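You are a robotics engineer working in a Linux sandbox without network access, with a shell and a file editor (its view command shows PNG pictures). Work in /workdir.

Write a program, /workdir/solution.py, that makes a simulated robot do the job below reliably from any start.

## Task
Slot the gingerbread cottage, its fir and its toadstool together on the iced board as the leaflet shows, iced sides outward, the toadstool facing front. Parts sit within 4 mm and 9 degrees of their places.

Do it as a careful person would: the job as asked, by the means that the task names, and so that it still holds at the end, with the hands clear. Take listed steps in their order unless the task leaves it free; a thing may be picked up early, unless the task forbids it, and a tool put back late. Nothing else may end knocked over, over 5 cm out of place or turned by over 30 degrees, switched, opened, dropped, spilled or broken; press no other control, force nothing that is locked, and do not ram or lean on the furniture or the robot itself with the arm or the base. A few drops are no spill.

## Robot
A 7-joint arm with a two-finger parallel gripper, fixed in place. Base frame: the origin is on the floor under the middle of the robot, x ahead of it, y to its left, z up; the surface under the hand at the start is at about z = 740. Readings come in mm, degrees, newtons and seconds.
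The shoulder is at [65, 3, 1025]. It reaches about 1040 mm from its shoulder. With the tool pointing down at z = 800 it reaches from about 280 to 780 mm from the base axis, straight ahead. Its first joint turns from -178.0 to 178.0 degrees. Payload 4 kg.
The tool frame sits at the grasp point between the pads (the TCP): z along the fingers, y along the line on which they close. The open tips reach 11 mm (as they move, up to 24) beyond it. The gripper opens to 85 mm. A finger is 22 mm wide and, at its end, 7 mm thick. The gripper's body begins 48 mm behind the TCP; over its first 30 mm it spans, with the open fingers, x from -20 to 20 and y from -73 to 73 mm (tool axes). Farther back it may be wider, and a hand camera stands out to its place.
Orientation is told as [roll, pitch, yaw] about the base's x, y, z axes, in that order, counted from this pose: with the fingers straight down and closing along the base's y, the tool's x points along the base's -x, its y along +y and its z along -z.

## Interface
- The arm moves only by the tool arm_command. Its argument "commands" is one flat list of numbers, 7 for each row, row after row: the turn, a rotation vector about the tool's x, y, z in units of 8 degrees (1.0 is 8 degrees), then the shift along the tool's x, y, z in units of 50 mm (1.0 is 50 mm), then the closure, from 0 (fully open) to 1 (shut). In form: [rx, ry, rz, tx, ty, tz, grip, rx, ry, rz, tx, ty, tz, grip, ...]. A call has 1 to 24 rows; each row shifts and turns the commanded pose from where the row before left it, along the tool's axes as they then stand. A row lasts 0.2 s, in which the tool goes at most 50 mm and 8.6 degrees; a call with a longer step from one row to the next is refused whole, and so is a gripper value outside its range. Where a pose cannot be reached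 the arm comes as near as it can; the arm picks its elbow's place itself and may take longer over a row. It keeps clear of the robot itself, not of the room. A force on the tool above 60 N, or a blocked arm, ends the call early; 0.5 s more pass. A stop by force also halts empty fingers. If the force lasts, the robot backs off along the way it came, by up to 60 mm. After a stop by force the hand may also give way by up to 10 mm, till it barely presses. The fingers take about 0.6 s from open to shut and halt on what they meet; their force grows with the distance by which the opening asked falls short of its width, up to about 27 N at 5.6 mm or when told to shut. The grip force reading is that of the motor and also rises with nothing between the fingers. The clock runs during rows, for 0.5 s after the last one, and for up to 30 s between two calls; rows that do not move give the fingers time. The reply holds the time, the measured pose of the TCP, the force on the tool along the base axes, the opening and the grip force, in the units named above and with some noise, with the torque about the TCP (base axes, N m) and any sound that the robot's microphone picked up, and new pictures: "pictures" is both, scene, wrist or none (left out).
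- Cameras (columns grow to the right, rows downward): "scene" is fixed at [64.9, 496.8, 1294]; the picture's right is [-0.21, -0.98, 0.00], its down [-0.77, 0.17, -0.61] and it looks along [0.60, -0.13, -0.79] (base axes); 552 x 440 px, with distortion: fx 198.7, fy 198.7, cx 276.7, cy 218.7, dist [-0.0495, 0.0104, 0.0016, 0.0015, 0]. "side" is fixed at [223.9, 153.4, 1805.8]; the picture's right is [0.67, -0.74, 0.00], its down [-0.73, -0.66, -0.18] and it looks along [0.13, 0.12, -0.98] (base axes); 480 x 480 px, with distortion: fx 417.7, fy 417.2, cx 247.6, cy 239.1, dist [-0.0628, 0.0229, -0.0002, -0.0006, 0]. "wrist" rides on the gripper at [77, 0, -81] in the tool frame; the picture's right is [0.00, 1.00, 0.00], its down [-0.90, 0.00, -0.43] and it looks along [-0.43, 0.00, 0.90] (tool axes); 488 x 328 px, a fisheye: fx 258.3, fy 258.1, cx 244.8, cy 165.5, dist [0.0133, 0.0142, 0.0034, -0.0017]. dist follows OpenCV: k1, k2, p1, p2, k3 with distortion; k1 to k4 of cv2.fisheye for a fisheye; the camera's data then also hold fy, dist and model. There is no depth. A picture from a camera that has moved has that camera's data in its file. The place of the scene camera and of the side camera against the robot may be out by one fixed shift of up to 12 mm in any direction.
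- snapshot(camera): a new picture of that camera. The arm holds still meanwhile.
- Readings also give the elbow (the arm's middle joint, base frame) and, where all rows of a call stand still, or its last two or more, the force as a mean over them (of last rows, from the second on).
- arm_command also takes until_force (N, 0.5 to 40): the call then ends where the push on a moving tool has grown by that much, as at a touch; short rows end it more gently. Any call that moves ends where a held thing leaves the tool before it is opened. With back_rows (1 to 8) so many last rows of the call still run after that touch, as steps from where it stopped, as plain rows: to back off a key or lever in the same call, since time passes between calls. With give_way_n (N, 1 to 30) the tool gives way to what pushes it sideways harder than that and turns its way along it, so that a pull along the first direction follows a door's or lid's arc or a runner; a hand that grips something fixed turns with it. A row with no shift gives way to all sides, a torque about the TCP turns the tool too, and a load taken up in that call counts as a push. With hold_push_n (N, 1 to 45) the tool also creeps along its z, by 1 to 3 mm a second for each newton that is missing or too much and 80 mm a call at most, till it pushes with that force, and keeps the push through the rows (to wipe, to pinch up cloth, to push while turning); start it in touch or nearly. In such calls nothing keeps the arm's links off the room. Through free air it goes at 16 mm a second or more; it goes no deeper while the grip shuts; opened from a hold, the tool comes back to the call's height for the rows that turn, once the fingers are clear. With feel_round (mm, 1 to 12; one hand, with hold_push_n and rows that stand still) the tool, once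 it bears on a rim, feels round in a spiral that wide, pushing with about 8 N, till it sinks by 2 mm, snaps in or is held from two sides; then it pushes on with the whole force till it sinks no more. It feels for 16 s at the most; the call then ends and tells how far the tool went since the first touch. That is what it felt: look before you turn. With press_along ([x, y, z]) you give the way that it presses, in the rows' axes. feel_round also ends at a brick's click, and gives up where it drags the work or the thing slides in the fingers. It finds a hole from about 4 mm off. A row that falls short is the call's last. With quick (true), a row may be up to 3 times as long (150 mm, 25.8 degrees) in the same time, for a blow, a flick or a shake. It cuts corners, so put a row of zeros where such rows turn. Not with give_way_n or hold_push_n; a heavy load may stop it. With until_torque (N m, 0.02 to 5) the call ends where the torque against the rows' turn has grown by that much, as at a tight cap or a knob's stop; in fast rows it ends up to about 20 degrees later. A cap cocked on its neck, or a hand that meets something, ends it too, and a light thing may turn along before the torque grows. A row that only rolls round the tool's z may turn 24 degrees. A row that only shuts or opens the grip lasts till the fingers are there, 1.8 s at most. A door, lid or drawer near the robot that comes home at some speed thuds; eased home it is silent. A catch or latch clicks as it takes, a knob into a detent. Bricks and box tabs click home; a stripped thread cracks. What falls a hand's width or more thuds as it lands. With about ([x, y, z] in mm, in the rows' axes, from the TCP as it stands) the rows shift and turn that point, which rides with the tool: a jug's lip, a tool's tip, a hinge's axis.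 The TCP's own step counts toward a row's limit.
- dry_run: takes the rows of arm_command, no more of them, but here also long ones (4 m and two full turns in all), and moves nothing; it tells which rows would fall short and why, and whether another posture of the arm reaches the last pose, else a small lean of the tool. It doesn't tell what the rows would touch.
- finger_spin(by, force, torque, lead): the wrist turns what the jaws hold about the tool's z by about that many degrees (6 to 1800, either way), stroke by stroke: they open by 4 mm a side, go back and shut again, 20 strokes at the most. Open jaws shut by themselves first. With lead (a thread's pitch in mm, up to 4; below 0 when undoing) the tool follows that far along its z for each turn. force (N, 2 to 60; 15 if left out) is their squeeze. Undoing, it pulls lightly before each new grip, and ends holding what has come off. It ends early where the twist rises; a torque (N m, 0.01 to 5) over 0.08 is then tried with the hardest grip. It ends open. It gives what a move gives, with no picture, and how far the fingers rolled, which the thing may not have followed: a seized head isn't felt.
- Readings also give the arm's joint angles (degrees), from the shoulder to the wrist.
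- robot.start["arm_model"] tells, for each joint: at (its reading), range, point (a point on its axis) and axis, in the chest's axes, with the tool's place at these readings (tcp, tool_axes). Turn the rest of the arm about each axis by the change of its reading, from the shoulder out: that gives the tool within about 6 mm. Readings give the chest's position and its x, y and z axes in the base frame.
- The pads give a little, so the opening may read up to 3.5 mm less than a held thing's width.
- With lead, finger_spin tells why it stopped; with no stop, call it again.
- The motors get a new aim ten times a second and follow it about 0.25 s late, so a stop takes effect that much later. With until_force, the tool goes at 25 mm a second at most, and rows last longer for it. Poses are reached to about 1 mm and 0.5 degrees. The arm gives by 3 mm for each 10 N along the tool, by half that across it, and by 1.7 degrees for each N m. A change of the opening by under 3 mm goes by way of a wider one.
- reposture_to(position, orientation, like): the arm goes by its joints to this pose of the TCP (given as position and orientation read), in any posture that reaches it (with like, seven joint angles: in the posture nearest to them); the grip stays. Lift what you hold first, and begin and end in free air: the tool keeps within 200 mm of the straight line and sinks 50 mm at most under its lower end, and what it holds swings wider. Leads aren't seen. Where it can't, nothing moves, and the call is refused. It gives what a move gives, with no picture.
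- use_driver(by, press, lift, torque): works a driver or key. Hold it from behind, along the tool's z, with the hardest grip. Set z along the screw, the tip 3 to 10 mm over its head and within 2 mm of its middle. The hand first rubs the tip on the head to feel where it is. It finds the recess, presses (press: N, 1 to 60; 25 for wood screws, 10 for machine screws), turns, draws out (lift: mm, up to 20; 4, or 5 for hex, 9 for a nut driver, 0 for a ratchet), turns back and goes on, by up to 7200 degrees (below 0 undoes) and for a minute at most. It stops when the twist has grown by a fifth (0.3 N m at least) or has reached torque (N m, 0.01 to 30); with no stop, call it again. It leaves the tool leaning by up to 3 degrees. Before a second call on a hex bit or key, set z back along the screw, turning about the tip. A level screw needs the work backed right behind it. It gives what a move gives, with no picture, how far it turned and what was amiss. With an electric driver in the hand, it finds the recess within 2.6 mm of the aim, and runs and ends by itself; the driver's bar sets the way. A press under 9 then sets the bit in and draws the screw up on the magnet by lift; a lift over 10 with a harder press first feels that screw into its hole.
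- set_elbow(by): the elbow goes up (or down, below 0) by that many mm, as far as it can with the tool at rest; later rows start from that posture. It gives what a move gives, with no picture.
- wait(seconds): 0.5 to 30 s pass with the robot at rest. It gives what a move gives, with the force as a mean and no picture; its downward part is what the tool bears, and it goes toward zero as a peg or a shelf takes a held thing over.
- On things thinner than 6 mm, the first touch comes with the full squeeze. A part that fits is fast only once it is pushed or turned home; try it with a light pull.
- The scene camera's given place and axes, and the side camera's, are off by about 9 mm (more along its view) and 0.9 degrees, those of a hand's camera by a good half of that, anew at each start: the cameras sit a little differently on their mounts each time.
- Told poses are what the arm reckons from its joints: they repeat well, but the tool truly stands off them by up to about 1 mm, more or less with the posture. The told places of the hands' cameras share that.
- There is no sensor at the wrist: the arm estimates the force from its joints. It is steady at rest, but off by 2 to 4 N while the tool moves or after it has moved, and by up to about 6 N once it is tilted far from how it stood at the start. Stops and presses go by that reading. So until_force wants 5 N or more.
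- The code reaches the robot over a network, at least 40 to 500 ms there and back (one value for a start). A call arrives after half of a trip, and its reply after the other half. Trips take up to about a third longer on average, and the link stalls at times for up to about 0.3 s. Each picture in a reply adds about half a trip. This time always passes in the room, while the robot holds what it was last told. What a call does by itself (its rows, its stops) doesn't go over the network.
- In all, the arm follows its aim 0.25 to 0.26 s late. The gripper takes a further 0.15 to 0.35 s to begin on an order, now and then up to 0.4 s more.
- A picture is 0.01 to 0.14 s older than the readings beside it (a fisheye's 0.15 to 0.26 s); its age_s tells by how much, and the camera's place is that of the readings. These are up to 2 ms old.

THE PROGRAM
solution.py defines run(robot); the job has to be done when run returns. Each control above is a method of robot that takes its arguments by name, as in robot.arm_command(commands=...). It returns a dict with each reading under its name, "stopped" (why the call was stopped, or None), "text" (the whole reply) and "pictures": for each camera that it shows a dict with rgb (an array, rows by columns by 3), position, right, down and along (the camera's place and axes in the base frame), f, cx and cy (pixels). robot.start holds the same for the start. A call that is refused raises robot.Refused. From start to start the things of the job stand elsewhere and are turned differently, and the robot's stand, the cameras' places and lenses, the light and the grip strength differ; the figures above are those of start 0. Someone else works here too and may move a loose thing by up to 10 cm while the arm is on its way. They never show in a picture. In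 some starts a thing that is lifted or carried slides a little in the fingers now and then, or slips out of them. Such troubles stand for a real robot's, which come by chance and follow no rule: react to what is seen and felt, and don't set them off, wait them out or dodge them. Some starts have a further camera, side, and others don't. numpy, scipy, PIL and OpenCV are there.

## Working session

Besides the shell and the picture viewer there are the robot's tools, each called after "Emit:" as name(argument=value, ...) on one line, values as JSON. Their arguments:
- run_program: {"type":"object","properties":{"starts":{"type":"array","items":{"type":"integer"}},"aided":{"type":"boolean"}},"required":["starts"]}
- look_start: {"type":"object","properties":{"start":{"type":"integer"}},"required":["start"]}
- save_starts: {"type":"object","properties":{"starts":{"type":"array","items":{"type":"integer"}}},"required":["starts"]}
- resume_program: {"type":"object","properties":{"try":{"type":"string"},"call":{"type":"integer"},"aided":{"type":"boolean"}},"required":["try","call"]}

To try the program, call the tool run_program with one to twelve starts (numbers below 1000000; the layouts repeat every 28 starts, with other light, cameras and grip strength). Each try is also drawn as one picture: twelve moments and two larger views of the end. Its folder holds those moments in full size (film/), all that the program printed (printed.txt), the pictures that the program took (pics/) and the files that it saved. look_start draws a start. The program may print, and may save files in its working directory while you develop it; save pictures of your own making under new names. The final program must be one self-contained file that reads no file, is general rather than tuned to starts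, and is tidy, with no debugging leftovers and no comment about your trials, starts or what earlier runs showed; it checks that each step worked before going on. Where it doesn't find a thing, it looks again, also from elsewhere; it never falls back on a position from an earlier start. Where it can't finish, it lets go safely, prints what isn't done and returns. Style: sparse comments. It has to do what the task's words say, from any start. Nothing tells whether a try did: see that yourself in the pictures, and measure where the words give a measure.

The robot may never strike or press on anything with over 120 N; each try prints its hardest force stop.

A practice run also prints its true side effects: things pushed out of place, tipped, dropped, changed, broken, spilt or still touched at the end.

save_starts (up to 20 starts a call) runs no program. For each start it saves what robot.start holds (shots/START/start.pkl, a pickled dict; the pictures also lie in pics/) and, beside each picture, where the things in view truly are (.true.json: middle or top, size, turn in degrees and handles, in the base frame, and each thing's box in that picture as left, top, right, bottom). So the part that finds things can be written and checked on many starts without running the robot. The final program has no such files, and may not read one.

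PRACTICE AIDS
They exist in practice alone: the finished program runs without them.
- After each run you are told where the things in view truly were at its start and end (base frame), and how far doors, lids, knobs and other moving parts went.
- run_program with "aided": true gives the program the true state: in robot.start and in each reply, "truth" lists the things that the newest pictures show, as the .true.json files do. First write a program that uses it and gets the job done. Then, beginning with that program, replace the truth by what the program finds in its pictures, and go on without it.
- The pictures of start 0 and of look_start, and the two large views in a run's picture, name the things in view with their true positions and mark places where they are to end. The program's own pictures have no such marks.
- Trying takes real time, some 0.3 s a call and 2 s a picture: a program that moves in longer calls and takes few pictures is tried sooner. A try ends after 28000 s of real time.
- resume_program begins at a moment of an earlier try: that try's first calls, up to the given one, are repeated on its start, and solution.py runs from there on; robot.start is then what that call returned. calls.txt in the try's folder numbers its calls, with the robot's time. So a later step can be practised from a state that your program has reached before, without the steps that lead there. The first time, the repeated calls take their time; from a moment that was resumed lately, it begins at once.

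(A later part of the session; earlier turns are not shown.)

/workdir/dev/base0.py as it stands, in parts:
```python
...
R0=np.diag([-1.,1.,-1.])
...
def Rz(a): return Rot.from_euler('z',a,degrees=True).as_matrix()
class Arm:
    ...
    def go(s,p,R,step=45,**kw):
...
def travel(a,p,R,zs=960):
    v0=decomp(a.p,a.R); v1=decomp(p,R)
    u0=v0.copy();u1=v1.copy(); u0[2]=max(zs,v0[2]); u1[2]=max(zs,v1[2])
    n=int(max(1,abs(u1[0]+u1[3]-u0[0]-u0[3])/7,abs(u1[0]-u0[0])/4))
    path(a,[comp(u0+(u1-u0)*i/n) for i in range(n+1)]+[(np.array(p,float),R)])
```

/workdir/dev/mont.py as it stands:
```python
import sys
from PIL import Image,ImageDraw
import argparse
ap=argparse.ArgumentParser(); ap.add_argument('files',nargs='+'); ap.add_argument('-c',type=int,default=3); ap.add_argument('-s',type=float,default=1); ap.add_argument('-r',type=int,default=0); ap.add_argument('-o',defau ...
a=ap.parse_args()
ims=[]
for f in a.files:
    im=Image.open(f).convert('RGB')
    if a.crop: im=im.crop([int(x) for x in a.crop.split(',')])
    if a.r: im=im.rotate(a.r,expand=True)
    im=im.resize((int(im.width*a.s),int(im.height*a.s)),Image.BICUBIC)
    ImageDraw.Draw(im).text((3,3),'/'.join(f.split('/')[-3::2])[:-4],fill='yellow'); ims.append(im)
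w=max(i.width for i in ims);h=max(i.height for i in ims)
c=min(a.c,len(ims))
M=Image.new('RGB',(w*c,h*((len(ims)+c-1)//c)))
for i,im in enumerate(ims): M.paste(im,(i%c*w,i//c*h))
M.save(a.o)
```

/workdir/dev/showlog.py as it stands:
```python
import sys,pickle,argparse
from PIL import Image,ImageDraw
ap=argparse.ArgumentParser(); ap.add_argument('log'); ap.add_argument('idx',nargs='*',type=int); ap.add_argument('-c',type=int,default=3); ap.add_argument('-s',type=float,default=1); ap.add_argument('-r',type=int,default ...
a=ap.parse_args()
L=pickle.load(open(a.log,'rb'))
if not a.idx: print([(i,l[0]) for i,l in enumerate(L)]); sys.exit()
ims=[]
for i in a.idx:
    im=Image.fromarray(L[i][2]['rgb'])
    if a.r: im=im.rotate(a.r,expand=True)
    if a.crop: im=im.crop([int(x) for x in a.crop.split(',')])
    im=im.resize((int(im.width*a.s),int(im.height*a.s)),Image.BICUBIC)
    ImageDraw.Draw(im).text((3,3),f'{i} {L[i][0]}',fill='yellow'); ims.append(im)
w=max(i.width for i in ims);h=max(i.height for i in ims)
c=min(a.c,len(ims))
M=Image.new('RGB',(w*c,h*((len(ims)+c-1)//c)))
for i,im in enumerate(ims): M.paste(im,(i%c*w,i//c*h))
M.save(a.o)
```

```bash
cd /workdir; D=$(ls -d runs/*_start6 | tail -1); cut -c1-420 $D/out.txt | grep -v '^chest\|^elbow'; python3 dev/showlog.py $D/log.pkl 0 3 5 6 8 10
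```

```text
go [ 480.   20. 1080.] err [ 0.1 -0.1  0.6] [-0.  -0.2 -0. ] F [2.5, 0.5, 0.7] J [-35.7, 24.0, -58.5, 81.5, 20.4, 85.4, 158.0] t 1.1
path 14 [373.3 485.  860. ] err [-0.2  0.8  0.1] [ 0.  -0.1 -0.1] F [1.5, 0.7, 0.4] J [48.2, 47.2, -17.5, 72.2, 14.5, 62.7, 23.8] t 14.4
step [0 0 0] [0 0 0] -> [-0.3 -1.1  0.1] [0. 0. 0.] F [1.6, 1.1, 0.4] None 1.5
step [0 0 0] [0 0 0] -> [-0.1  0.  -0.1] [0. 0. 0.] F [1.2, 1.1, 0.7] None 0.9
step [0.3 0.  0. ] [0 0 0] -> [ 1.2 -0.1  0.2] [0. 0. 0.] F [0.2, 0.2, 0.2] None 1.1
step [0.3 0.  0. ] [0 0 0] -> [-0.2  0.  -0.2] [0. 0. 0.] F [0.7, 0.1, 0.5] None 1.0
step [0.3 0.  0. ] [0 0 0] -> [0.  0.  0.1] [0. 0. 0.] F [0.7, 0.2, 0.6] None 1.0
step [0.3 0.  0. ] [0 0 0] -> [ 0.   0.  -0.1] [0. 0. 0.] F [0.3, -0.2, 0.4] None 1.0
step [-0.3  0.   0. ] [0 0 0] -> [0.  0.  0.1] [0. 0. 0.] F [0.3, -0.4, 0.5] None 1.0
step [-0.3  0.   0. ] [0 0 0] -> [ 0.   0.  -0.1] [0. 0. 0.] F [0.4, -0.3, 0.7] None 1.0
step [-0.3  0.   0. ] [0 0 0] -> [0. 0. 0.] [0. 0. 0.] F [0.6, -0.2, 0.7] None 1.0
step [-0.3  0.   0. ] [0 0 0] -> [-1.3  0.1 -0.2] [0. 0. 0.] F [1.2, 0.4, 0.8] None 1.0
step [0.  0.5 0. ] [0 0 0] -> [0.4 1.3 0.6] [0. 0. 0.] F [0.9, 1.3, -0.3] None 1.0
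step [0.  0.5 0. ] [0 0 0] -> [-0.1 -0.1 -0.3] [0. 0. 0.] F [0.8, 1.4, -0.6] None 1.0
step [ 0.  -0.5  0. ] [0 0 0] -> [0.1 0.1 0.1] [0. 0. 0.] F [1.5, 1.5, -0.8] None 0.9
step [ 0.  -0.5  0. ] [0 0 0] -> [ 0.  -1.4 -0.2] [0. 0. 0.] F [1.4, 1.7, 0.5] None 1.1
step [ 0  0 -1] [0 0 0] -> [-0.2  0.3 -0.8] [0. 0. 0.] F [1.9, 0.3, 0.4] None 1.0
step [ 0  0 -1] [0 0 0] -> [ 0.  -0.1 -1.2] [0. 0. 0.] F [1.7, 1.2, 0.2] None 0.9
step [ 0  0 -1] [0 0 0] -> [ 0.  -0.1 -0.9] [0. 0. 0.] F [0.4, 0.0, -0.3] None 1.1
step [0 0 1] [0 0 0] -> [0.  0.2 0.8] [0. 0. 0.] F [0.5, -0.2, 0.5] None 1.0
step [0 0 1] [0 0 0] -> [-0.1  0.1  1.1] [0. 0. 0.] F [0.9, 0.5, 0.6] None 1.0
step [0 0 1] [0 0 0] -> [ 0.2 -0.1  1.4] [0. 0. 0.] F [0.5, 1.3, 0.1] None 1.1
step [0 0 0] [0.  0.  0.3] -> [ 0.2 -0.1  0.1] [ 0.  -0.1  0.5] F [0.5, 0.2, -0.3] None 1.0
step [0 0 0] [0.  0.  0.3] -> [-0.1  0.1 -0.1] [-0.   0.1  0. ] F [0.9, 0.7, -0.6] None 1.0
step [0 0 0] [ 0.   0.  -0.3] -> [0. 0. 0.] [0. 0. 0.] F [0.9, 0.6, -0.9] None 1.0
step [0 0 0] [ 0.   0.  -0.3] -> [-0.1  0.  -0.1] [ 0.  -0.  -0.5] F [1.7, -0.1, -0.1] None 1.0
servo
step [  0.6   0.1 -38.4] [-0.   0.1  0.1] -> [  0.4   0.5 -38.4] [0. 0. 0.] F [0.2, 0.6, 0.0] None 1.2
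step [ 0.2 -0.4  0. ] [-0.   0.1  0.1] -> [ 1.3 -0.7  0.4] [0.19 0.5  0.5 ] F [0.6, 0.1, 0.8] None 1.1
step [-1.1  0.3 -0.4] [-0.19 -0.4  -0.4 ] -> [-1.3  0.1 -1.1] [-0.19 -0.5  -0.5 ] F [1.4, 0.3, -0.2] None 1.1
step [0.2 0.2 0.7] [-0.   0.1  0.1] -> [-0.2  0.1  1.1] [0. 0. 0.] F [1.4, 0.3, -1.0] None 0.9
grip 5 5.6 0.1 [0.4, -0.1, -0.4] [373.  484.8 822.3]
grip 0 0.0 30.6 [1.0, -0.1, 0.1] [373.  484.8 822.3]
step [ 0  0 20] [0 0 0] -> [ 0.  -0.1 19.5] [0. 0. 0.] F [1.1, -1.4, -0.5] None 1.4
step [ 0  0 45] [0 0 0] -> [ 0.3  0.1 45.4] [ 0.1 -0.1 -0. ] F [1.1, 0.2, 0.0] None 1.4
step [ 0  0 45] [0 0 0] -> [ 0.  -0.7 45.9] [0. 0. 0.] F [1.6, 0.4, 0.8] None 1.0
path 17 [501.8 136.2 836. ] err [0.5 0.3 0.7] [0.01 0.1  0.23] F [1.9, 1.2, 0.9] J [19.6, 35.0, 3.9, 100.2, -3.2, 44.9, -17.7] t 56.3
step [-0.49 -0.29 -5.7 ] [-0.01 -0.1  -0.23] -> [-1.   0.4 -6.7] [-0.  -0.  -0.4] F [0.2, 0.8, 0.5] None 1.0
step [ 0.51 -0.69  1.  ] [-0.01 -0.1   0.17] -> [ 0.4 -1.5  1. ] [0. 0. 0.] F [0.7, 1.3, 0.0] None 0.9
step [0.11 0.81 0.  ] [-0.01 -0.1   0.17] -> [0.2 1.4 0.6] [-0.13 -0.39  0.4 ] F [1.5, 1.0, 1.4] None 1.1
step [ 0  0 -8] [0 0 0] -> [-0.3  0.1 -8.5] [ 0.01  0.1  -0.1 ] F [0.8, 0.2, 1.0] None 1.5
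time: 60.8
position: [501.6, 136.9, 823.1]
orientation: [0.1, 0.2, 176.2]
ft_force: [0.8, 0.2, 1.0]
moment: [0.03, 0.27, -0.01]
gripper_width: 0.0
grip_force: 30.7
joint angles: [19.8, 36.2, 3.9, 101.3, -3.3, 42.4, -17.9]
joints allow a turn about the tool's z of: [210.0, -250.0]
step [ 0  0 -8] [0 0 0] -> [ 0.2 -0.2 -7.6] [0. 0. 0.] F [1.0, 0.0, -0.4] None 1.6
time: 62.4
position: [501.8, 136.7, 815.5]
orientation: [0.1, 0.2, 176.2]
ft_force: [1.0, 0.0, -0.4]
moment: [0.06, 0.23, -0.07]
gripper_width: 0.0
grip_force: 30.4
joint angles: [19.7, 37.0, 3.9, 101.6, -3.3, 41.3, -17.9]
joints allow a turn about the tool's z of: [210.0, -250.0]
grip 20 20.1 0.1 [1.0, -0.5, 0.1] [501.8 136.7 815.7]
step [ 0  0 45] [0 0 0] -> [-0.6  0.2 44.4] [ 0.09 -0.11  0.1 ] F [0.8, -0.3, 0.5] None 1.5
{'stopped': None, 'text': 'would fall short: row 1 (row 1: joint 4 at its end (1 is at the shoulder); short by 228.0 mm and 0.0 degrees; no clear posture reaches the last pose from here)', 'would fall short': 'row 1 (row 1: joint 4 at its end (1 is at the shoulder); short by 228.0 mm and 0.0 degrees; no clear posture reaches the last pose from here)', 'truth': [{'name': 'iced cottage board', 'centre': [503.0, 140.0, 
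{'stopped': None, 'text': 'every row is in reach', 'every row is in reach': '', 'truth': [{'name': 'iced cottage board', 'centre': [503.0, 140.0, 748.0], 'size': [260.0, 170.0, 16.0], 'yaw': 86.0, 'tilt': 0, 'foot_top_z': [740.0, 756.0]}, {'name': 'gingerbread wall', 'centre': [-10800.0, -304.0, -59965.0], 'size': [120.0, 7.0, 70.0], 'yaw': -89.0, 'tilt': 0, 'foot_top_z': [-60000.0, -59930.0]}, {'name': 'gingerbread 
```

View /tmp/m.png

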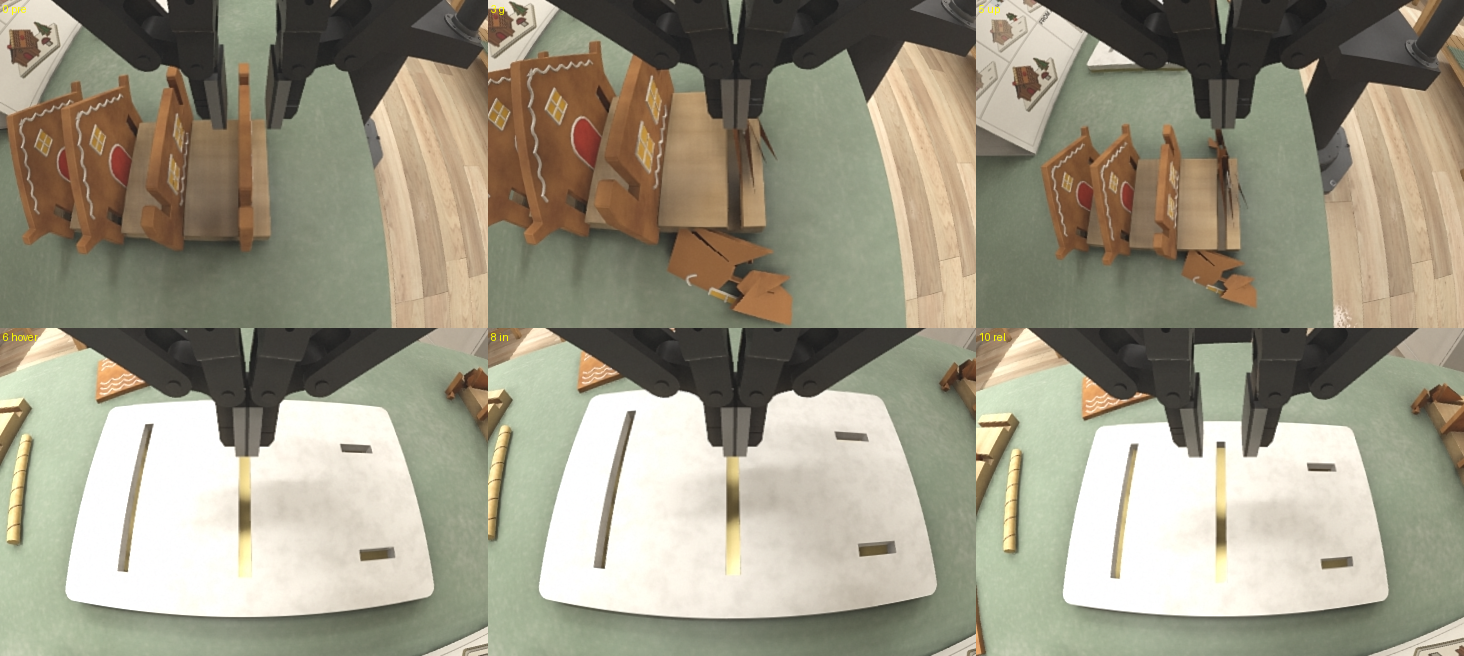

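```bash
cd /workdir; python3 dev/showlog.py runs/006_start6/log.pkl 1 2; python3 -c "
import pickle
L=pickle.load(open('runs/005_start6/log.pkl','rb'))
for l in L[:20]+L[22:27]: print(l[1]['position'],l[1]['orientation'])
"; grep -n -i 'sound\|snap\|crack' runs/006_start6/calls.txt | head; sed -n '33,40p' runs/006_start6/calls.txt | cut -c1-300
```

```text
[450.3, 140.1, 1079.9] [0.0, 0.0, -163.0]
[555.2, 139.6, 945.8] [0.0, 0.1, 180.0]
[468.7, 140.3, 880.0] [0.2, 25.4, -179.8]
[514.2, 110.4, 899.7] [-0.1, -0.2, 110.0]
[507.6, 153.6, 873.8] [0.1, 15.6, 69.8]
[513.2, 169.4, 900.5] [0.2, 0.1, -109.7]
[470.4, 198.1, 887.6] [-0.1, -14.3, -60.0]
[537.0, 139.2, 850.2] [0.1, -14.5, 179.9]
[468.2, 47.5, 799.6] [0.1, 25.8, 176.1]
[468.9, 132.1, 799.7] [0.1, 25.8, 176.1]
[424.1, 227.4, 800.1] [-0.1, 25.6, 175.7]
[508.6, 227.7, 799.2] [0.1, 25.5, 176.2]
[459.7, 245.9, 799.3] [0.1, 5.5, 85.9]
[544.6, 246.1, 799.5] [0.1, 5.4, 85.9]
[454.3, 150.3, 800.1] [0.1, 5.7, 85.9]
[504.7, 66.1, 798.5] [-0.2, 5.6, 86.0]
[340.4, 486.9, 854.7] [0.0, -29.2, -4.9]
[349.9, 504.3, 854.3] [0.0, -29.5, -39.9]
[399.6, 476.8, 873.3] [0.1, -0.3, -89.0]
[500.5, 475.7, 892.7] [-0.1, 0.0, -89.0]
[475.9, 487.2, 892.3] [-0.1, -4.5, -178.6]
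[447.6, 492.0, 906.4] [0.0, -14.4, -10.3]
[409.2, -171.3, 838.2] [-0.3, -29.5, 10.5]
[470.2, -179.6, 864.1] [0.0, -9.3, 19.9]
[474.7, -170.2, 873.7] [0.0, -0.1, 78.8]
4:4 14.7 s snapshot
33:33 43.6 s snapshot
35:35 46.1 s snapshot
37:37 48.1 s snapshot
39:39 49.5 s snapshot
42:42 51.9 s snapshot
47:47 59.6 s snapshot
49:49 61.1 s snapshot
51:51 62.6 s snapshot
53:53 64.6 s snapshot
33 43.6 s snapshot
34 45.8 s arm_command
35 46.1 s snapshot
36 47.8 s arm_command
37 48.1 s snapshot
38 49.2 s arm_command
39 49.5 s snapshot
40 50.6 s arm_command
```

View /tmp/m.png

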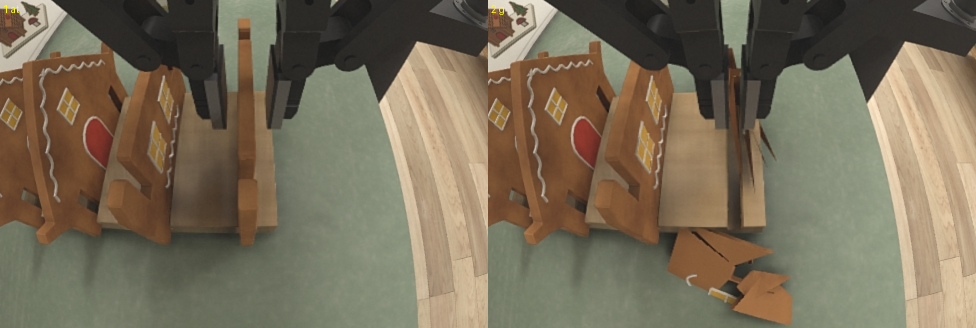

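```bash
cd /workdir; cat > dev/exp_head.py <<'E'
import sys
def run(robot):
    sys.stdout=open('out.txt','w')
    np.set_printoptions(suppress=True,precision=2)
    a=Arm(robot); log=[]
    def snap(tag):
        r=robot.snapshot(camera='wrist'); log.append((tag,{k:v for k,v in a.last.items() if k!='pictures'},r['pictures']['wrist']))
    def step(d,rv=(0,0,0),pad=0,**kw):
        p0,R=a.p,a.R; t=a.last['time']
        a.last=robot.arm_command(commands=[*(R.T@np.array(rv)/8),*(R.T@np.array(d)/50),a.grip]+[0,0,0,0,0,0,a.grip]*pad,**kw)
        print('step',np.array(d),np.array(rv),'->',a.p,a.last['orientation'],'F',a.last['ft_force'],a.last['stopped'],a.last['gripper_width'],a.last['grip_force'])
    def grip(w):
        t=a.last['time']
        a.grip=1-w/85; a.last=robot.arm_command(commands=[0,0,0,0,0,0,a.grip]*2); print('grip',w,a.last['gripper_width'],a.last['grip_force'],a.last['ft_force'],round(a.last['time']-t,1),[l for l in a.last['text'].split('\n') if l.split(':')[0] not in ('time','position','orientation','ft_force','moment','gripper_width','grip_force','joint angles','elbow','chest position','chest axes') and 'joints allow' not in l])
E
cat dev/base0.py dev/exp_head.py > solution.py; cat >> solution.py <<'E'
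    a.grip=1-20/85
    for w in (12,9,8,7.5,7.2,7,6.8,6.6,6.4,6.2,6,5.8,5.6,5.4,5.2,5,4.5,4,3.5,3): grip(w)
    sys.stdout.flush()
E
```

```text
(no output)
```

Emit:
resume_program(try="006_start6", call=32)

```text
start 6: the program ran to its end; ended at 70 s after 20 calls; force stops 0; side effects: gb wall broken; picture: runs/007_start6/film.png
truly, at the start (base frame, mm): iced cottage board middle [503.0, 140.0, 748.0], turned 86.0 degrees; gingerbread wall middle [374.0, 484.0, 785.0], turned -89.0 degrees; gingerbread gable middle [474.0, 486.0, 799.0], turned -89.0 degrees; gingerbread roof panel middle [329.0, 36.0, 751.0], turned 15.0 degrees; gingerbread wall middle [424.0, 485.0, 785.0], turned -89.0 degrees; gingerbread gable middle [524.0, 487.0, 799.0], turned -89.0 degrees; gingerbread roof panel middle [622.0, -171.0, 751.0], turned 18.0 degrees; wafer roll middle [477.0, -85.0, 746.0], turned -167.0 degrees; toadstool biscuit middle [423.0, -169.0, 779.0], turned -101.0 degrees; short fir biscuit middle [473.0, -178.0, 787.0], turned -101.0 degrees; pointed fir biscuit middle [522.0, -187.0, 795.0], turned -101.0 degrees; short biscuit rack middle [448.0, -173.0, 750.0], turned -101.0 degrees; cottage leaflet middle [736.0, 210.0, 873.0], turned -90.0 degrees
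truly, at the end (base frame, mm): iced cottage board middle [503.0, 140.0, 748.0], turned 86.0 degrees; gingerbread wall middle [-10800.0, -304.0, -59965.0], turned -89.0 degrees; gingerbread gable middle [474.0, 486.0, 799.0], turned -89.0 degrees; gingerbread roof panel middle [329.0, 36.0, 751.0], turned 15.0 degrees; gingerbread wall middle [424.0, 485.0, 785.0], turned -89.0 degrees; gingerbread gable middle [524.0, 487.0, 799.0], turned -89.0 degrees; gingerbread roof panel middle [622.0, -171.0, 751.0], turned 18.0 degrees; wafer roll middle [477.0, -85.0, 746.0], turned -167.0 degrees; toadstool biscuit middle [423.0, -169.0, 779.0], turned -101.0 degrees; short fir biscuit middle [473.0, -178.0, 787.0], turned -101.0 degrees; pointed fir biscuit middle [522.0, -187.0, 795.0], turned -101.0 degrees; long biscuit rack middle [449.0, 485.0, 750.0], turned -89.0 degrees; cottage leaflet middle [736.0, 210.0, 873.0], turned -90.0 degrees
```

```bash
cd /workdir; D=$(ls -d runs/* | tail -1); cut -c1-300 $D/out.txt
```

```text
grip 12 12.1 0.0 [0.4, -0.8, 0.2] 1.8 ['mean force: [0.71, -0.73, 0.56]']
grip 9 10.0 0.1 [0.3, -0.6, 0.5] 1.7 ['mean force: [0.31, -0.71, 0.29]']
grip 8 7.7 0.1 [0.5, -0.4, 0.4] 1.7 ['mean force: [0.53, -0.59, 0.4]']
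grip 7.5 7.7 0.1 [0.5, -1.1, 0.4] 1.2 ['mean force: [0.49, -0.67, 0.24]']
grip 7.2 7.7 0.1 [0.8, -1.1, 0.3] 1.2 ['mean force: [0.59, -1.14, 0.32]']
grip 7 7.7 0.0 [1.0, -1.1, 0.8] 1.2 ['mean force: [0.96, -1.0, 0.65]']
grip 6.8 7.7 0.1 [1.1, -1.3, 0.3] 1.2 ['mean force: [1.1, -1.19, 0.44]']
grip 6.6 7.7 0.1 [1.1, -1.0, 0.2] 1.2 ['mean force: [1.04, -1.2, 0.21]']
grip 6.4 7.7 0.0 [1.2, -0.9, 0.5] 1.2 ['mean force: [0.99, -0.98, 0.61]']
grip 6.2 7.7 0.1 [1.1, -0.6, 0.5] 1.2 ['mean force: [1.1, -0.78, 0.59]']
grip 6 7.7 0.0 [1.0, -0.4, 0.2] 1.2 ['mean force: [1.0, -0.47, 0.38]']
grip 5.8 0.0 2.9 [1.1, -0.2, 0.0] 1.7 ['mean force: [1.01, -0.28, 0.05]', 'heard: crash']
grip 5.6 6.0 0.0 [0.8, -0.3, 0.5] 1.0 ['mean force: [1.02, -0.24, 0.26]', 'stopped in row 1: the held thing left the tool; the commanded pose is now the measured one']
grip 5.4 6.0 0.1 [1.3, -0.6, 0.7] 1.2 ['mean force: [1.14, -0.38, 0.55]']
grip 5.2 6.0 0.1 [1.4, -0.8, 0.2] 1.3 ['mean force: [1.39, -0.7, 0.34]']
grip 5 6.0 0.1 [1.4, -0.8, 0.8] 1.2 ['mean force: [1.49, -0.93, 0.67]']
grip 4.5 6.0 0.0 [1.4, -0.5, 0.9] 1.2 ['mean force: [1.46, -0.65, 0.88]']
grip 4 4.1 0.1 [1.5, -0.7, 1.0] 1.7 ['mean force: [1.44, -0.69, 1.05]']
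grip 3.5 4.1 0.0 [1.6, -0.4, 0.7] 1.2 ['mean force: [1.34, -0.45, 0.9]']
grip 3 4.1 0.0 [1.1, 0.0, 0.7] 1.2 ['mean force: [1.23, -0.13, 0.93]']
```

```bash
cd /workdir; cat dev/base0.py dev/exp_head.py > solution.py; cat >> solution.py <<'E'
    a.grip=1-20/85
    for w in (7.4,7.1,6.8,6.6,6.4,6.2,6,5.8,5.5,5,4.5,4,3.5,3):
        grip(12); grip(w)
        if 'crash' in a.last['text']: break
        a.last=robot.wait(seconds=1); print('   ',a.last['gripper_width'],a.last['grip_force'],a.last.get('heard'))
        if 'crash' in a.last['text']: break
    sys.stdout.flush()
E
```

```text
(no output)
```

Emit:
resume_program(try="006_start6", call=32)

```text
start 6: the program ran to its end; ended at 97 s after 32 calls; force stops 0; side effects: gb wall broken; picture: runs/008_start6/film.png
truly, at the start (base frame, mm): iced cottage board middle [503.0, 140.0, 748.0], turned 86.0 degrees; gingerbread wall middle [374.0, 484.0, 785.0], turned -89.0 degrees; gingerbread gable middle [474.0, 486.0, 799.0], turned -89.0 degrees; gingerbread roof panel middle [329.0, 36.0, 751.0], turned 15.0 degrees; gingerbread wall middle [424.0, 485.0, 785.0], turned -89.0 degrees; gingerbread gable middle [524.0, 487.0, 799.0], turned -89.0 degrees; gingerbread roof panel middle [622.0, -171.0, 751.0], turned 18.0 degrees; wafer roll middle [477.0, -85.0, 746.0], turned -167.0 degrees; toadstool biscuit middle [423.0, -169.0, 779.0], turned -101.0 degrees; short fir biscuit middle [473.0, -178.0, 787.0], turned -101.0 degrees; pointed fir biscuit middle [522.0, -187.0, 795.0], turned -101.0 degrees; short biscuit rack middle [448.0, -173.0, 750.0], turned -101.0 degrees; cottage leaflet middle [736.0, 210.0, 873.0], turned -90.0 degrees
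truly, at the end (base frame, mm): iced cottage board middle [503.0, 140.0, 748.0], turned 86.0 degrees; gingerbread wall middle [-10800.0, -304.0, -59965.0], turned -89.0 degrees; gingerbread gable middle [474.0, 486.0, 799.0], turned -89.0 degrees; gingerbread roof panel middle [329.0, 36.0, 751.0], turned 15.0 degrees; gingerbread wall middle [424.0, 485.0, 785.0], turned -89.0 degrees; gingerbread gable middle [524.0, 487.0, 799.0], turned -89.0 degrees; gingerbread roof panel middle [622.0, -171.0, 751.0], turned 18.0 degrees; wafer roll middle [477.0, -85.0, 746.0], turned -167.0 degrees; toadstool biscuit middle [423.0, -169.0, 779.0], turned -101.0 degrees; short fir biscuit middle [473.0, -178.0, 787.0], turned -101.0 degrees; pointed fir biscuit middle [522.0, -187.0, 795.0], turned -101.0 degrees; long biscuit rack middle [449.0, 485.0, 750.0], turned -89.0 degrees; cottage leaflet middle [736.0, 210.0, 873.0], turned -90.0 degrees
```

```bash
cd /workdir; D=$(ls -d runs/* | tail -1); cut -c1-300 $D/out.txt
```

```text
grip 12 12.1 0.0 [0.4, -0.8, 0.2] 1.8 ['mean force: [0.71, -0.73, 0.56]']
grip 7.4 8.0 0.1 [0.4, -0.6, 0.5] 1.6 ['mean force: [0.32, -0.73, 0.3]']
    8.0 0.1 None
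grip 12 12.1 0.1 [0.6, -1.6, 0.2] 1.4 ['mean force: [0.59, -1.06, 0.2]']
grip 7.1 7.1 0.7 [1.2, -1.3, 0.5] 1.6 ['mean force: [0.95, -1.34, 0.25]']
    6.8 0.1 None
grip 12 12.1 0.0 [1.2, -1.2, 0.5] 1.4 ['mean force: [1.17, -1.34, 0.33]']
grip 6.8 6.8 0.1 [1.5, -0.9, 0.6] 1.4 ['mean force: [1.35, -0.99, 0.63]']
    6.8 0.6 None
grip 12 12.1 0.1 [1.3, -0.2, -0.1] 1.6 ['mean force: [1.21, -0.24, -0.02]']
grip 6.6 6.8 0.0 [1.0, -0.2, 0.5] 1.9 ['mean force: [1.02, -0.25, 0.31]']
    6.8 0.0 None
grip 12 12.1 0.0 [1.2, -0.8, 0.5] 1.4 ['mean force: [1.34, -0.9, 0.48]']
grip 6.4 6.8 3.1 [1.4, -0.8, 1.0] 2.1 ['mean force: [1.29, -0.77, 0.8]']
    6.8 3.1 None
grip 12 11.6 0.0 [1.4, -0.4, 0.6] 1.6 ['mean force: [1.37, -0.57, 0.81]']
grip 6.2 6.8 3.9 [1.3, -0.2, 0.2] 1.4 ['mean force: [1.35, -0.34, 0.3]']
    6.8 4.2 None
grip 12 11.6 0.1 [1.3, -0.2, 0.0] 1.6 ['mean force: [1.3, -0.11, -0.13]']
grip 6 6.8 4.2 [1.1, 0.1, -0.4] 1.4 ['mean force: [1.18, -0.01, -0.31]']
    6.8 4.7 None
grip 12 11.6 0.1 [0.8, 0.2, 0.1] 1.6 ['mean force: [0.76, 0.18, -0.25]']
grip 5.8 6.8 3.3 [0.7, 0.2, 0.0] 1.6 ['mean force: [0.75, 0.21, 0.06]']
    6.8 3.9 None
grip 12 11.6 0.1 [1.1, 0.2, -0.2] 1.6 ['mean force: [0.84, 0.35, -0.29]']
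grip 5.5 6.8 6.8 [1.3, 0.7, 0.2] 2.1 ['mean force: [1.25, 0.6, 0.15]']
    6.8 7.4 None
grip 12 11.6 0.1 [1.4, 1.1, 0.4] 1.6 ['mean force: [1.31, 0.83, 0.4]']
grip 5 6.8 10.1 [1.2, 0.7, 0.3] 1.4 ['mean force: [1.16, 0.88, 0.3]']
    6.8 9.8 None
grip 12 12.4 0.1 [1.2, 0.7, -0.3] 1.4 ['mean force: [1.28, 0.67, -0.01]']
grip 4.5 5.3 0.1 [0.9, 1.0, 0.0] 1.7 ['mean force: [0.9, 0.61, -0.24]', 'heard: crash', 'stopped in row 2: the held thing left the tool; the commanded pose is now the measured one']
```

```bash
cd /workdir; cat dev/base0.py dev/exp_head.py > solution.py; cat >> solution.py <<'E'
    def g(w,n=2):
        a.grip=1-w/85; a.last=robot.arm_command(commands=[0,0,0,0,0,0,a.grip]*n); return 'crash' in a.last['text']
    a.grip=1-20/85
    R=a.R
    prot=[[(12,5.7,25),(12,5.3,15),(12,5,10),(12,4.6,10),(12,4,5),(12,3,5)],
          [(20,6,15),(20,5.5,15),(20,5,10),(20,4,10)],
          [(9.3,6,15),(9,5.5,15),(8.5,5,10),(8,4.5,5),(8,4,5),(8,3.5,5),(8,3,5),(8,2,5),(8,1,5)],
          [(8,5.8,20),(7.6,5.3,20)]]
    for k,pr in enumerate(prot):
        if k:
            g(20); c=np.array([373.3+50*k,485.0+k*.87,0]); a.go(a.p*[1,1,0]+[0,0,890],R); a.go(c+[0,0,890],R); a.go(c+[0,0,822 if k<2 else 840],R)
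        broke=False
        for o,c,n in pr:
            fs=[]
            for i in range(n):
                broke=g(o); w0=a.last['gripper_width']; broke=broke or g(c); fs.append('%.1f>%.1f:%.1f'%(w0,a.last['gripper_width'],a.last['grip_force']))
                if broke: break
            print(o,c,' '.join(fs),'BROKE' if broke else '')
            if broke: break
    sys.stdout.flush()
E
```

```text
(no output)
```

Emit:
resume_program(try="006_start6", call=32)

```text
start 6: the program ran to its end; ended at 405 s after 232 calls; force stops 0; side effects: gb wall broken; gb gable broken; gb wall broken; gb gable broken; gb gable is still touched; picture: runs/009_start6/film.png
truly, at the start (base frame, mm): iced cottage board middle [503.0, 140.0, 748.0], turned 86.0 degrees; gingerbread wall middle [374.0, 484.0, 785.0], turned -89.0 degrees; gingerbread gable middle [474.0, 486.0, 799.0], turned -89.0 degrees; gingerbread roof panel middle [329.0, 36.0, 751.0], turned 15.0 degrees; gingerbread wall middle [424.0, 485.0, 785.0], turned -89.0 degrees; gingerbread gable middle [524.0, 487.0, 799.0], turned -89.0 degrees; gingerbread roof panel middle [622.0, -171.0, 751.0], turned 18.0 degrees; wafer roll middle [477.0, -85.0, 746.0], turned -167.0 degrees; toadstool biscuit middle [423.0, -169.0, 779.0], turned -101.0 degrees; short fir biscuit middle [473.0, -178.0, 787.0], turned -101.0 degrees; pointed fir biscuit middle [522.0, -187.0, 795.0], turned -101.0 degrees; short biscuit rack middle [448.0, -173.0, 750.0], turned -101.0 degrees; cottage leaflet middle [736.0, 210.0, 873.0], turned -90.0 degrees
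truly, at the end (base frame, mm): iced cottage board middle [503.0, 140.0, 748.0], turned 86.0 degrees; gingerbread wall middle [-10800.0, -304.0, -59965.0], turned -89.0 degrees; gingerbread gable middle [-10801.0, 696.0, -59951.0], turned -89.0 degrees; gingerbread roof panel middle [329.0, 36.0, 751.0], turned 15.0 degrees; gingerbread wall middle [-10801.0, 2696.0, -59965.0], turned -89.0 degrees; gingerbread gable middle [524.0, 487.0, 799.0], turned -89.0 degrees; gingerbread roof panel middle [622.0, -171.0, 751.0], turned 18.0 degrees; wafer roll middle [477.0, -85.0, 746.0], turned -167.0 degrees; toadstool biscuit middle [423.0, -169.0, 779.0], turned -101.0 degrees; short fir biscuit middle [473.0, -178.0, 787.0], turned -101.0 degrees; pointed fir biscuit middle [522.0, -187.0, 795.0], turned -101.0 degrees; long biscuit rack middle [449.0, 485.0, 750.0], turned -89.0 degrees; cottage leaflet middle [736.0, 210.0, 873.0], turned -90.0 degrees
```

```bash
cd /workdir; D=$(ls -d runs/* | tail -1); grep -v ^go $D/out.txt
```

```text
12 5.7 12.1>6.8:6.5 11.6>6.8:3.9 11.6>6.8:4.0 11.6>6.8:4.1 11.6>6.8:6.9 11.6>6.8:4.1 11.6>6.8:4.4 11.6>6.8:3.5 11.6>6.8:3.7 11.6>6.8:7.8 11.6>6.8:3.9 11.6>6.8:6.6 11.6>6.8:4.2 11.6>6.8:3.9 11.6>6.8:3.5 11.6>6.8:4.3 11.6>6.8:3.9 11.6>6.8:3.6 11.6>6.8:7.0 11.6>6.8:4.1 11.6>6.8:4.2 11.6>6.8:3.3 11.6>6.8:6.8 11.6>6.8:4.6 11.6>6.8:4.2 
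12 5.3 11.6>6.8:7.6 11.6>6.8:6.7 11.6>6.8:6.9 11.6>6.8:9.6 12.4>6.8:6.4 11.6>6.8:10.2 12.4>6.8:6.0 11.6>6.8:7.3 11.6>6.8:7.1 11.6>6.8:7.2 11.6>6.8:10.3 12.4>6.8:6.7 11.6>6.8:5.6 11.6>6.8:7.4 11.6>6.8:6.7 
12 5 11.6>5.6:0.1 BROKE
20 6 19.6>7.1:5.0 19.6>7.1:4.5 19.6>7.1:4.3 19.6>6.8:4.5 19.6>6.8:4.5 19.6>6.8:4.9 19.6>6.8:4.7 19.6>6.8:5.1 19.6>6.8:4.7 19.6>6.8:4.1 19.6>6.8:4.3 19.6>6.8:4.4 19.6>6.8:4.7 19.6>6.8:4.5 19.6>6.8:4.6 
20 5.5 19.6>6.8:4.6 19.6>6.8:4.7 19.6>6.8:4.8 19.6>6.8:4.9 19.6>6.8:4.9 19.6>6.8:4.3 19.6>6.8:5.3 19.6>6.8:5.0 19.6>6.8:4.4 19.6>6.8:5.1 19.6>6.8:4.8 19.6>6.8:4.3 19.6>6.8:4.9 19.6>6.8:4.4 19.6>6.8:4.8 
20 5 19.6>5.6:0.1 BROKE
9.3 6 9.5>6.8:0.8 10.0>6.8:2.7 9.5>6.8:3.6 9.5>6.8:5.9 9.2>6.8:0.5 10.0>6.8:1.3 9.5>6.8:2.6 9.5>6.8:3.4 9.5>6.8:1.0 10.0>6.8:1.9 9.5>6.8:3.5 9.5>6.8:2.9 9.5>6.8:5.4 9.2>6.8:5.7 9.2>6.8:1.8 
9 5.5 9.5>6.0:30.4 BROKE
8 5.8 8.0>6.8:6.6 7.7>7.7:0.1 7.7>7.7:0.0 7.7>7.7:0.0 7.7>7.7:0.1 7.7>7.7:0.1 7.7>7.7:0.1 7.7>7.7:0.0 7.7>7.7:0.1 7.7>7.7:0.1 7.7>7.7:0.0 7.7>7.7:0.0 7.7>7.7:0.1 7.7>7.7:0.0 7.7>7.7:0.1 7.7>7.7:0.0 7.7>7.7:0.1 7.7>7.7:0.1 7.7>7.7:0.1 7.7>7.7:0.0 
7.6 5.3 7.7>6.8:5.9 7.7>6.8:32.4 BROKE
```

```bash
cd /workdir; cat dev/base0.py dev/exp_head.py > solution.py; cat >> solution.py <<'E'
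    a.grip=1-20/85
    a.go(a.p+[0,0,80],a.R); R=Rz(-150)@R0
    travel(a,np.array([450,300,900.]),R,900)
    def seq(name,steps):
        p0,Ra=a.p,a.R; c=np.zeros(6); print(name,p0,a.last['orientation']); o=[]
        for s in steps:
            s=np.array(s,float).reshape(-1,6); c+=s.sum(0)
            a.last=robot.arm_command(commands=[x for d in s for x in (*(R.T@d[3:]/8),*(R.T@d[:3]/50),a.grip)])
            m=np.r_[a.p-p0,np.degrees(Rot.from_matrix(a.R@Ra.T).as_rotvec())]
            o.append('%.1f:'%c.sum()+','.join('%.1f'%v for v in (m if abs(m[3:]).max()>.05 else m[:3])))
        print(' '.join(o).replace('-0.0','0').replace('0.0','0').replace('0.','.'))
    e=np.eye(6)
    seq('zero',[0*e[0]]*3)
    seq('x',[.2*e[0]]*14+[-.2*e[0]]*14)
    seq('xbig',[5.2*e[0],-5*e[0]]*7)
    seq('x via z',[[4*e[2]+.2*e[0],-4*e[2]]]*10)
    seq('yaw',[.1*e[5]]*12+[-.1*e[5]]*12)
    seq('yawbig',[3.1*e[5],-3*e[5]]*6)
    seq('rx',[.15*e[3]]*10+[-.15*e[3]]*10)
    sys.stdout.flush()
E
```

```text
(no output)
```

Emit:
resume_program(try="006_start6", call=32)

```text
start 6: the program ran to its end; ended at 160 s after 113 calls; force stops 0; side effects: none; picture: runs/010_start6/film.png
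truly, at the start (base frame, mm): iced cottage board middle [503.0, 140.0, 748.0], turned 86.0 degrees; gingerbread wall middle [374.0, 484.0, 785.0], turned -89.0 degrees; gingerbread gable middle [474.0, 486.0, 799.0], turned -89.0 degrees; gingerbread roof panel middle [329.0, 36.0, 751.0], turned 15.0 degrees; gingerbread wall middle [424.0, 485.0, 785.0], turned -89.0 degrees; gingerbread gable middle [524.0, 487.0, 799.0], turned -89.0 degrees; gingerbread roof panel middle [622.0, -171.0, 751.0], turned 18.0 degrees; wafer roll middle [477.0, -85.0, 746.0], turned -167.0 degrees; toadstool biscuit middle [423.0, -169.0, 779.0], turned -101.0 degrees; short fir biscuit middle [473.0, -178.0, 787.0], turned -101.0 degrees; pointed fir biscuit middle [522.0, -187.0, 795.0], turned -101.0 degrees; short biscuit rack middle [448.0, -173.0, 750.0], turned -101.0 degrees; cottage leaflet middle [736.0, 210.0, 873.0], turned -90.0 degrees
truly, at the end (base frame, mm): iced cottage board middle [503.0, 140.0, 748.0], turned 86.0 degrees; gingerbread wall middle [374.0, 484.0, 785.0], turned -89.0 degrees; gingerbread gable middle [474.0, 486.0, 799.0], turned -89.0 degrees; gingerbread roof panel middle [329.0, 36.0, 751.0], turned 15.0 degrees; gingerbread wall middle [424.0, 485.0, 785.0], turned -89.0 degrees; gingerbread gable middle [524.0, 487.0, 799.0], turned -89.0 degrees; gingerbread roof panel middle [622.0, -171.0, 751.0], turned 18.0 degrees; wafer roll middle [477.0, -85.0, 746.0], turned -167.0 degrees; toadstool biscuit middle [423.0, -169.0, 779.0], turned -101.0 degrees; short fir biscuit middle [473.0, -178.0, 787.0], turned -101.0 degrees; pointed fir biscuit middle [522.0, -187.0, 795.0], turned -101.0 degrees; long biscuit rack middle [449.0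, 485.0, 750.0], turned -89.0 degrees; cottage leaflet middle [736.0, 210.0, 873.0], turned -90.0 degrees
```

```bash
cd /workdir; D=$(ls -d runs/* | tail -1); grep -v ^go $D/out.txt
```

```text
path 10 [450. 300. 900.] err [ 0.4 -0.2  0.1] [-0.14  0.04  0.2 ] F [0.4, 0.3, -0.4] J [35.0, 33.0, -3.8, 89.6, 2.5, 57.7, -9.3] t 47.3
zero [450.4 299.8 900.1] [0.1, -0.1, -149.8]
0:-.1,.3,-.2,-.1,.1,.1 0:-.1,.4,-.1,0,0,.1 0:-.1,.4,-.1,0,0,.1
x [450.3 300.2 900. ] [0.1, -0.1, -149.7]
.2:0,0,0 .4:0,0,0 .6:0,0,0 .8:1.0,-.1,.2,-.1,.1,0 1.0:1.0,-.1,.2 1.2:1.0,-.1,.2 1.4:1.0,-.1,.2 1.6:1.0,-.1,.2 1.8:1.7,.5,.3,-.1,.1,0 2.0:1.7,.5,.4 2.2:2.8,.3,.4 2.4:2.8,.2,.2,-.1,.1,0 2.6:2.8,.2,.3 2.8:2.8,.2,.3 2.6:2.8,.2,.3 2.4:2.8,.2,.3 2.2:2.8,.2,.3 2.0:2.8,.2,.3 1.8:1.8,.2,.5 1.6:1.8,.1,.5 1.4:1.8,.1,.5,-.1,.1,0 1.2:1.8,.1,.5 1.0:.7,.6,.3 .8:.8,.5,.4 .6:.7,.6,.4,-.1,.1,0 .4:.7,.5,.4,-.1,.1,0 .2:.8,.5,.4,-.1,.1,0 0:-.1,.8,.3
xbig [450.2 301.  900.3] [0.1, -0.1, -149.7]
5.2:5.0,-1.0,.4,-.1,.1,0 .2:.2,-.2,-.1 5.4:5.4,-1.0,.5,-.1,.1,0 .4:.6,-.5,0 5.6:5.7,-.2,.5,-.1,.1,0 .6:.7,-.8,-.1,-.1,.1,0 5.8:5.7,-.6,.8 .8:1.1,-.5,0 6.0:6.2,-.4,.5,-.1,.1,0 1.0:1.2,-.8,0 6.2:6.2,-.7,.4,-.1,.1,0 1.2:1.5,-.5,.4 6.4:6.6,-.4,-.2,-.1,.1,0 1.4:1.5,-.5,0
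x via z [451.7 300.5 900.3] [0.1, -0.1, -149.7]
.2:.6,.1,.6,-.1,.1,0 .4:.7,.2,.3 .6:.5,-.1,0,-.1,.1,0 .8:.6,-.1,0,-.1,.1,0 1.0:.7,-.1,.1,-.1,.1,0 1.2:.8,.1,.3,-.1,.1,0 1.4:2.1,.1,.1,-.1,.1,0 1.6:2.1,.1,.2,-.1,.1,0 1.8:1.9,-.2,.1,-.1,.1,0 2.0:2.3,.5,0
yaw [454.  301.  900.3] [0.1, -0.1, -149.7]
.1:-.1,0,-.1 .2:-.1,0,0 .3:-.1,0,0 .4:-.1,0,0 .5:-.1,0,0 .6:-.1,0,0,0,0,.5 .7:-.1,0,0,0,0,.5 .8:-.1,0,0,0,0,.5 .9:-.1,0,0,0,0,.5 1.0:-.1,0,0,0,0,.5 1.1:-.1,0,0,0,0,1.0 1.2:-.1,0,0,0,0,1.0 1.1:-.1,0,0,0,0,1.0 1.0:-.1,0,0,0,0,1.0 .9:-.1,0,0,0,0,.5 .8:-.1,0,0,0,0,.5 .7:-.1,0,0,0,0,.5 .6:-.1,0,0,0,0,.5 .5:-.1,0,0,0,0,.5 .4:-.1,0,0 .3:-.1,0,0 .2:-.1,0,0 .1:-.1,0,0 0:-.1,0,0
yawbig [453.9 301.  900.3] [0.1, -0.1, -149.7]
3.1:-.1,.3,.4,0,0,2.8 .1:.2,-.2,.1,-.1,.1,.1 3.2:-.1,.3,.4,0,0,2.9 .2:.1,-.3,0,-.1,.1,-.3 3.3:-.3,.2,.3,0,0,3.1 .3:0,-.3,0,-.1,.1,.2 3.4:-.3,0,.2,0,0,3.3 .4:.2,-.2,0,-.1,.1,0 3.5:0,.1,.4,0,0,3.0 .5:.2,-.3,0,-.1,.1,.3 3.6:0,.1,.2,-.1,.1,3.5 .6:.1,-.2,-.1,-.1,.1,.4
rx [454.  300.8 900.2] [0.1, -0.2, -149.3]
.1:0,0,0,0,0,.1 .3:0,0,0 .4:0,0,-.1,.5,-.2,.1 .6:0,-.1,0,.5,-.2,0 .8:0,0,0,.5,-.2,.1 .9:0,-.1,0,.5,-.2,0 1.1:0,0,0,1.1,.3,0 1.2:.1,-.2,.1,1.1,.2,0 1.3:.1,-.2,0,1.1,.2,0 1.5:.1,-.2,0,1.6,.1,0 1.3:.1,-.2,.1,1.6,.1,0 1.2:.2,-.1,.1,1.1,.2,0 1.1:.1,-.2,.1,1.1,.2,0 .9:.1,-.2,.1,1.1,.2,0 .8:.7,-.1,.1,.6,-.1,0 .6:.3,0,.3,.6,-.1,0 .4:.3,0,.2,.6,-.1,0 .3:.3,.1,.3,.1,.1,0 .1:.3,.1,.2,.1,.1,0 0:.3,.1,.3,.2,.1,0
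```

```bash
cd /workdir; grep -n STOP runs/005_start6/printed.txt | cut -c1-400; df -h . | tail -1
python3 dev/mont.py runs/006_start6/film/* -c 4 -s 0.6; ls runs/006_start6/film
```

```text
/dev/vda        252G  1.5G   80G   2% /
00_0s.png
01_10s.png
02_16s.png
03_21s.png
04_27s.png
05_32s.png
06_37s.png
07_42s.png
08_48s.png
09_56s.png
10_62s.png
11_67s.png
```

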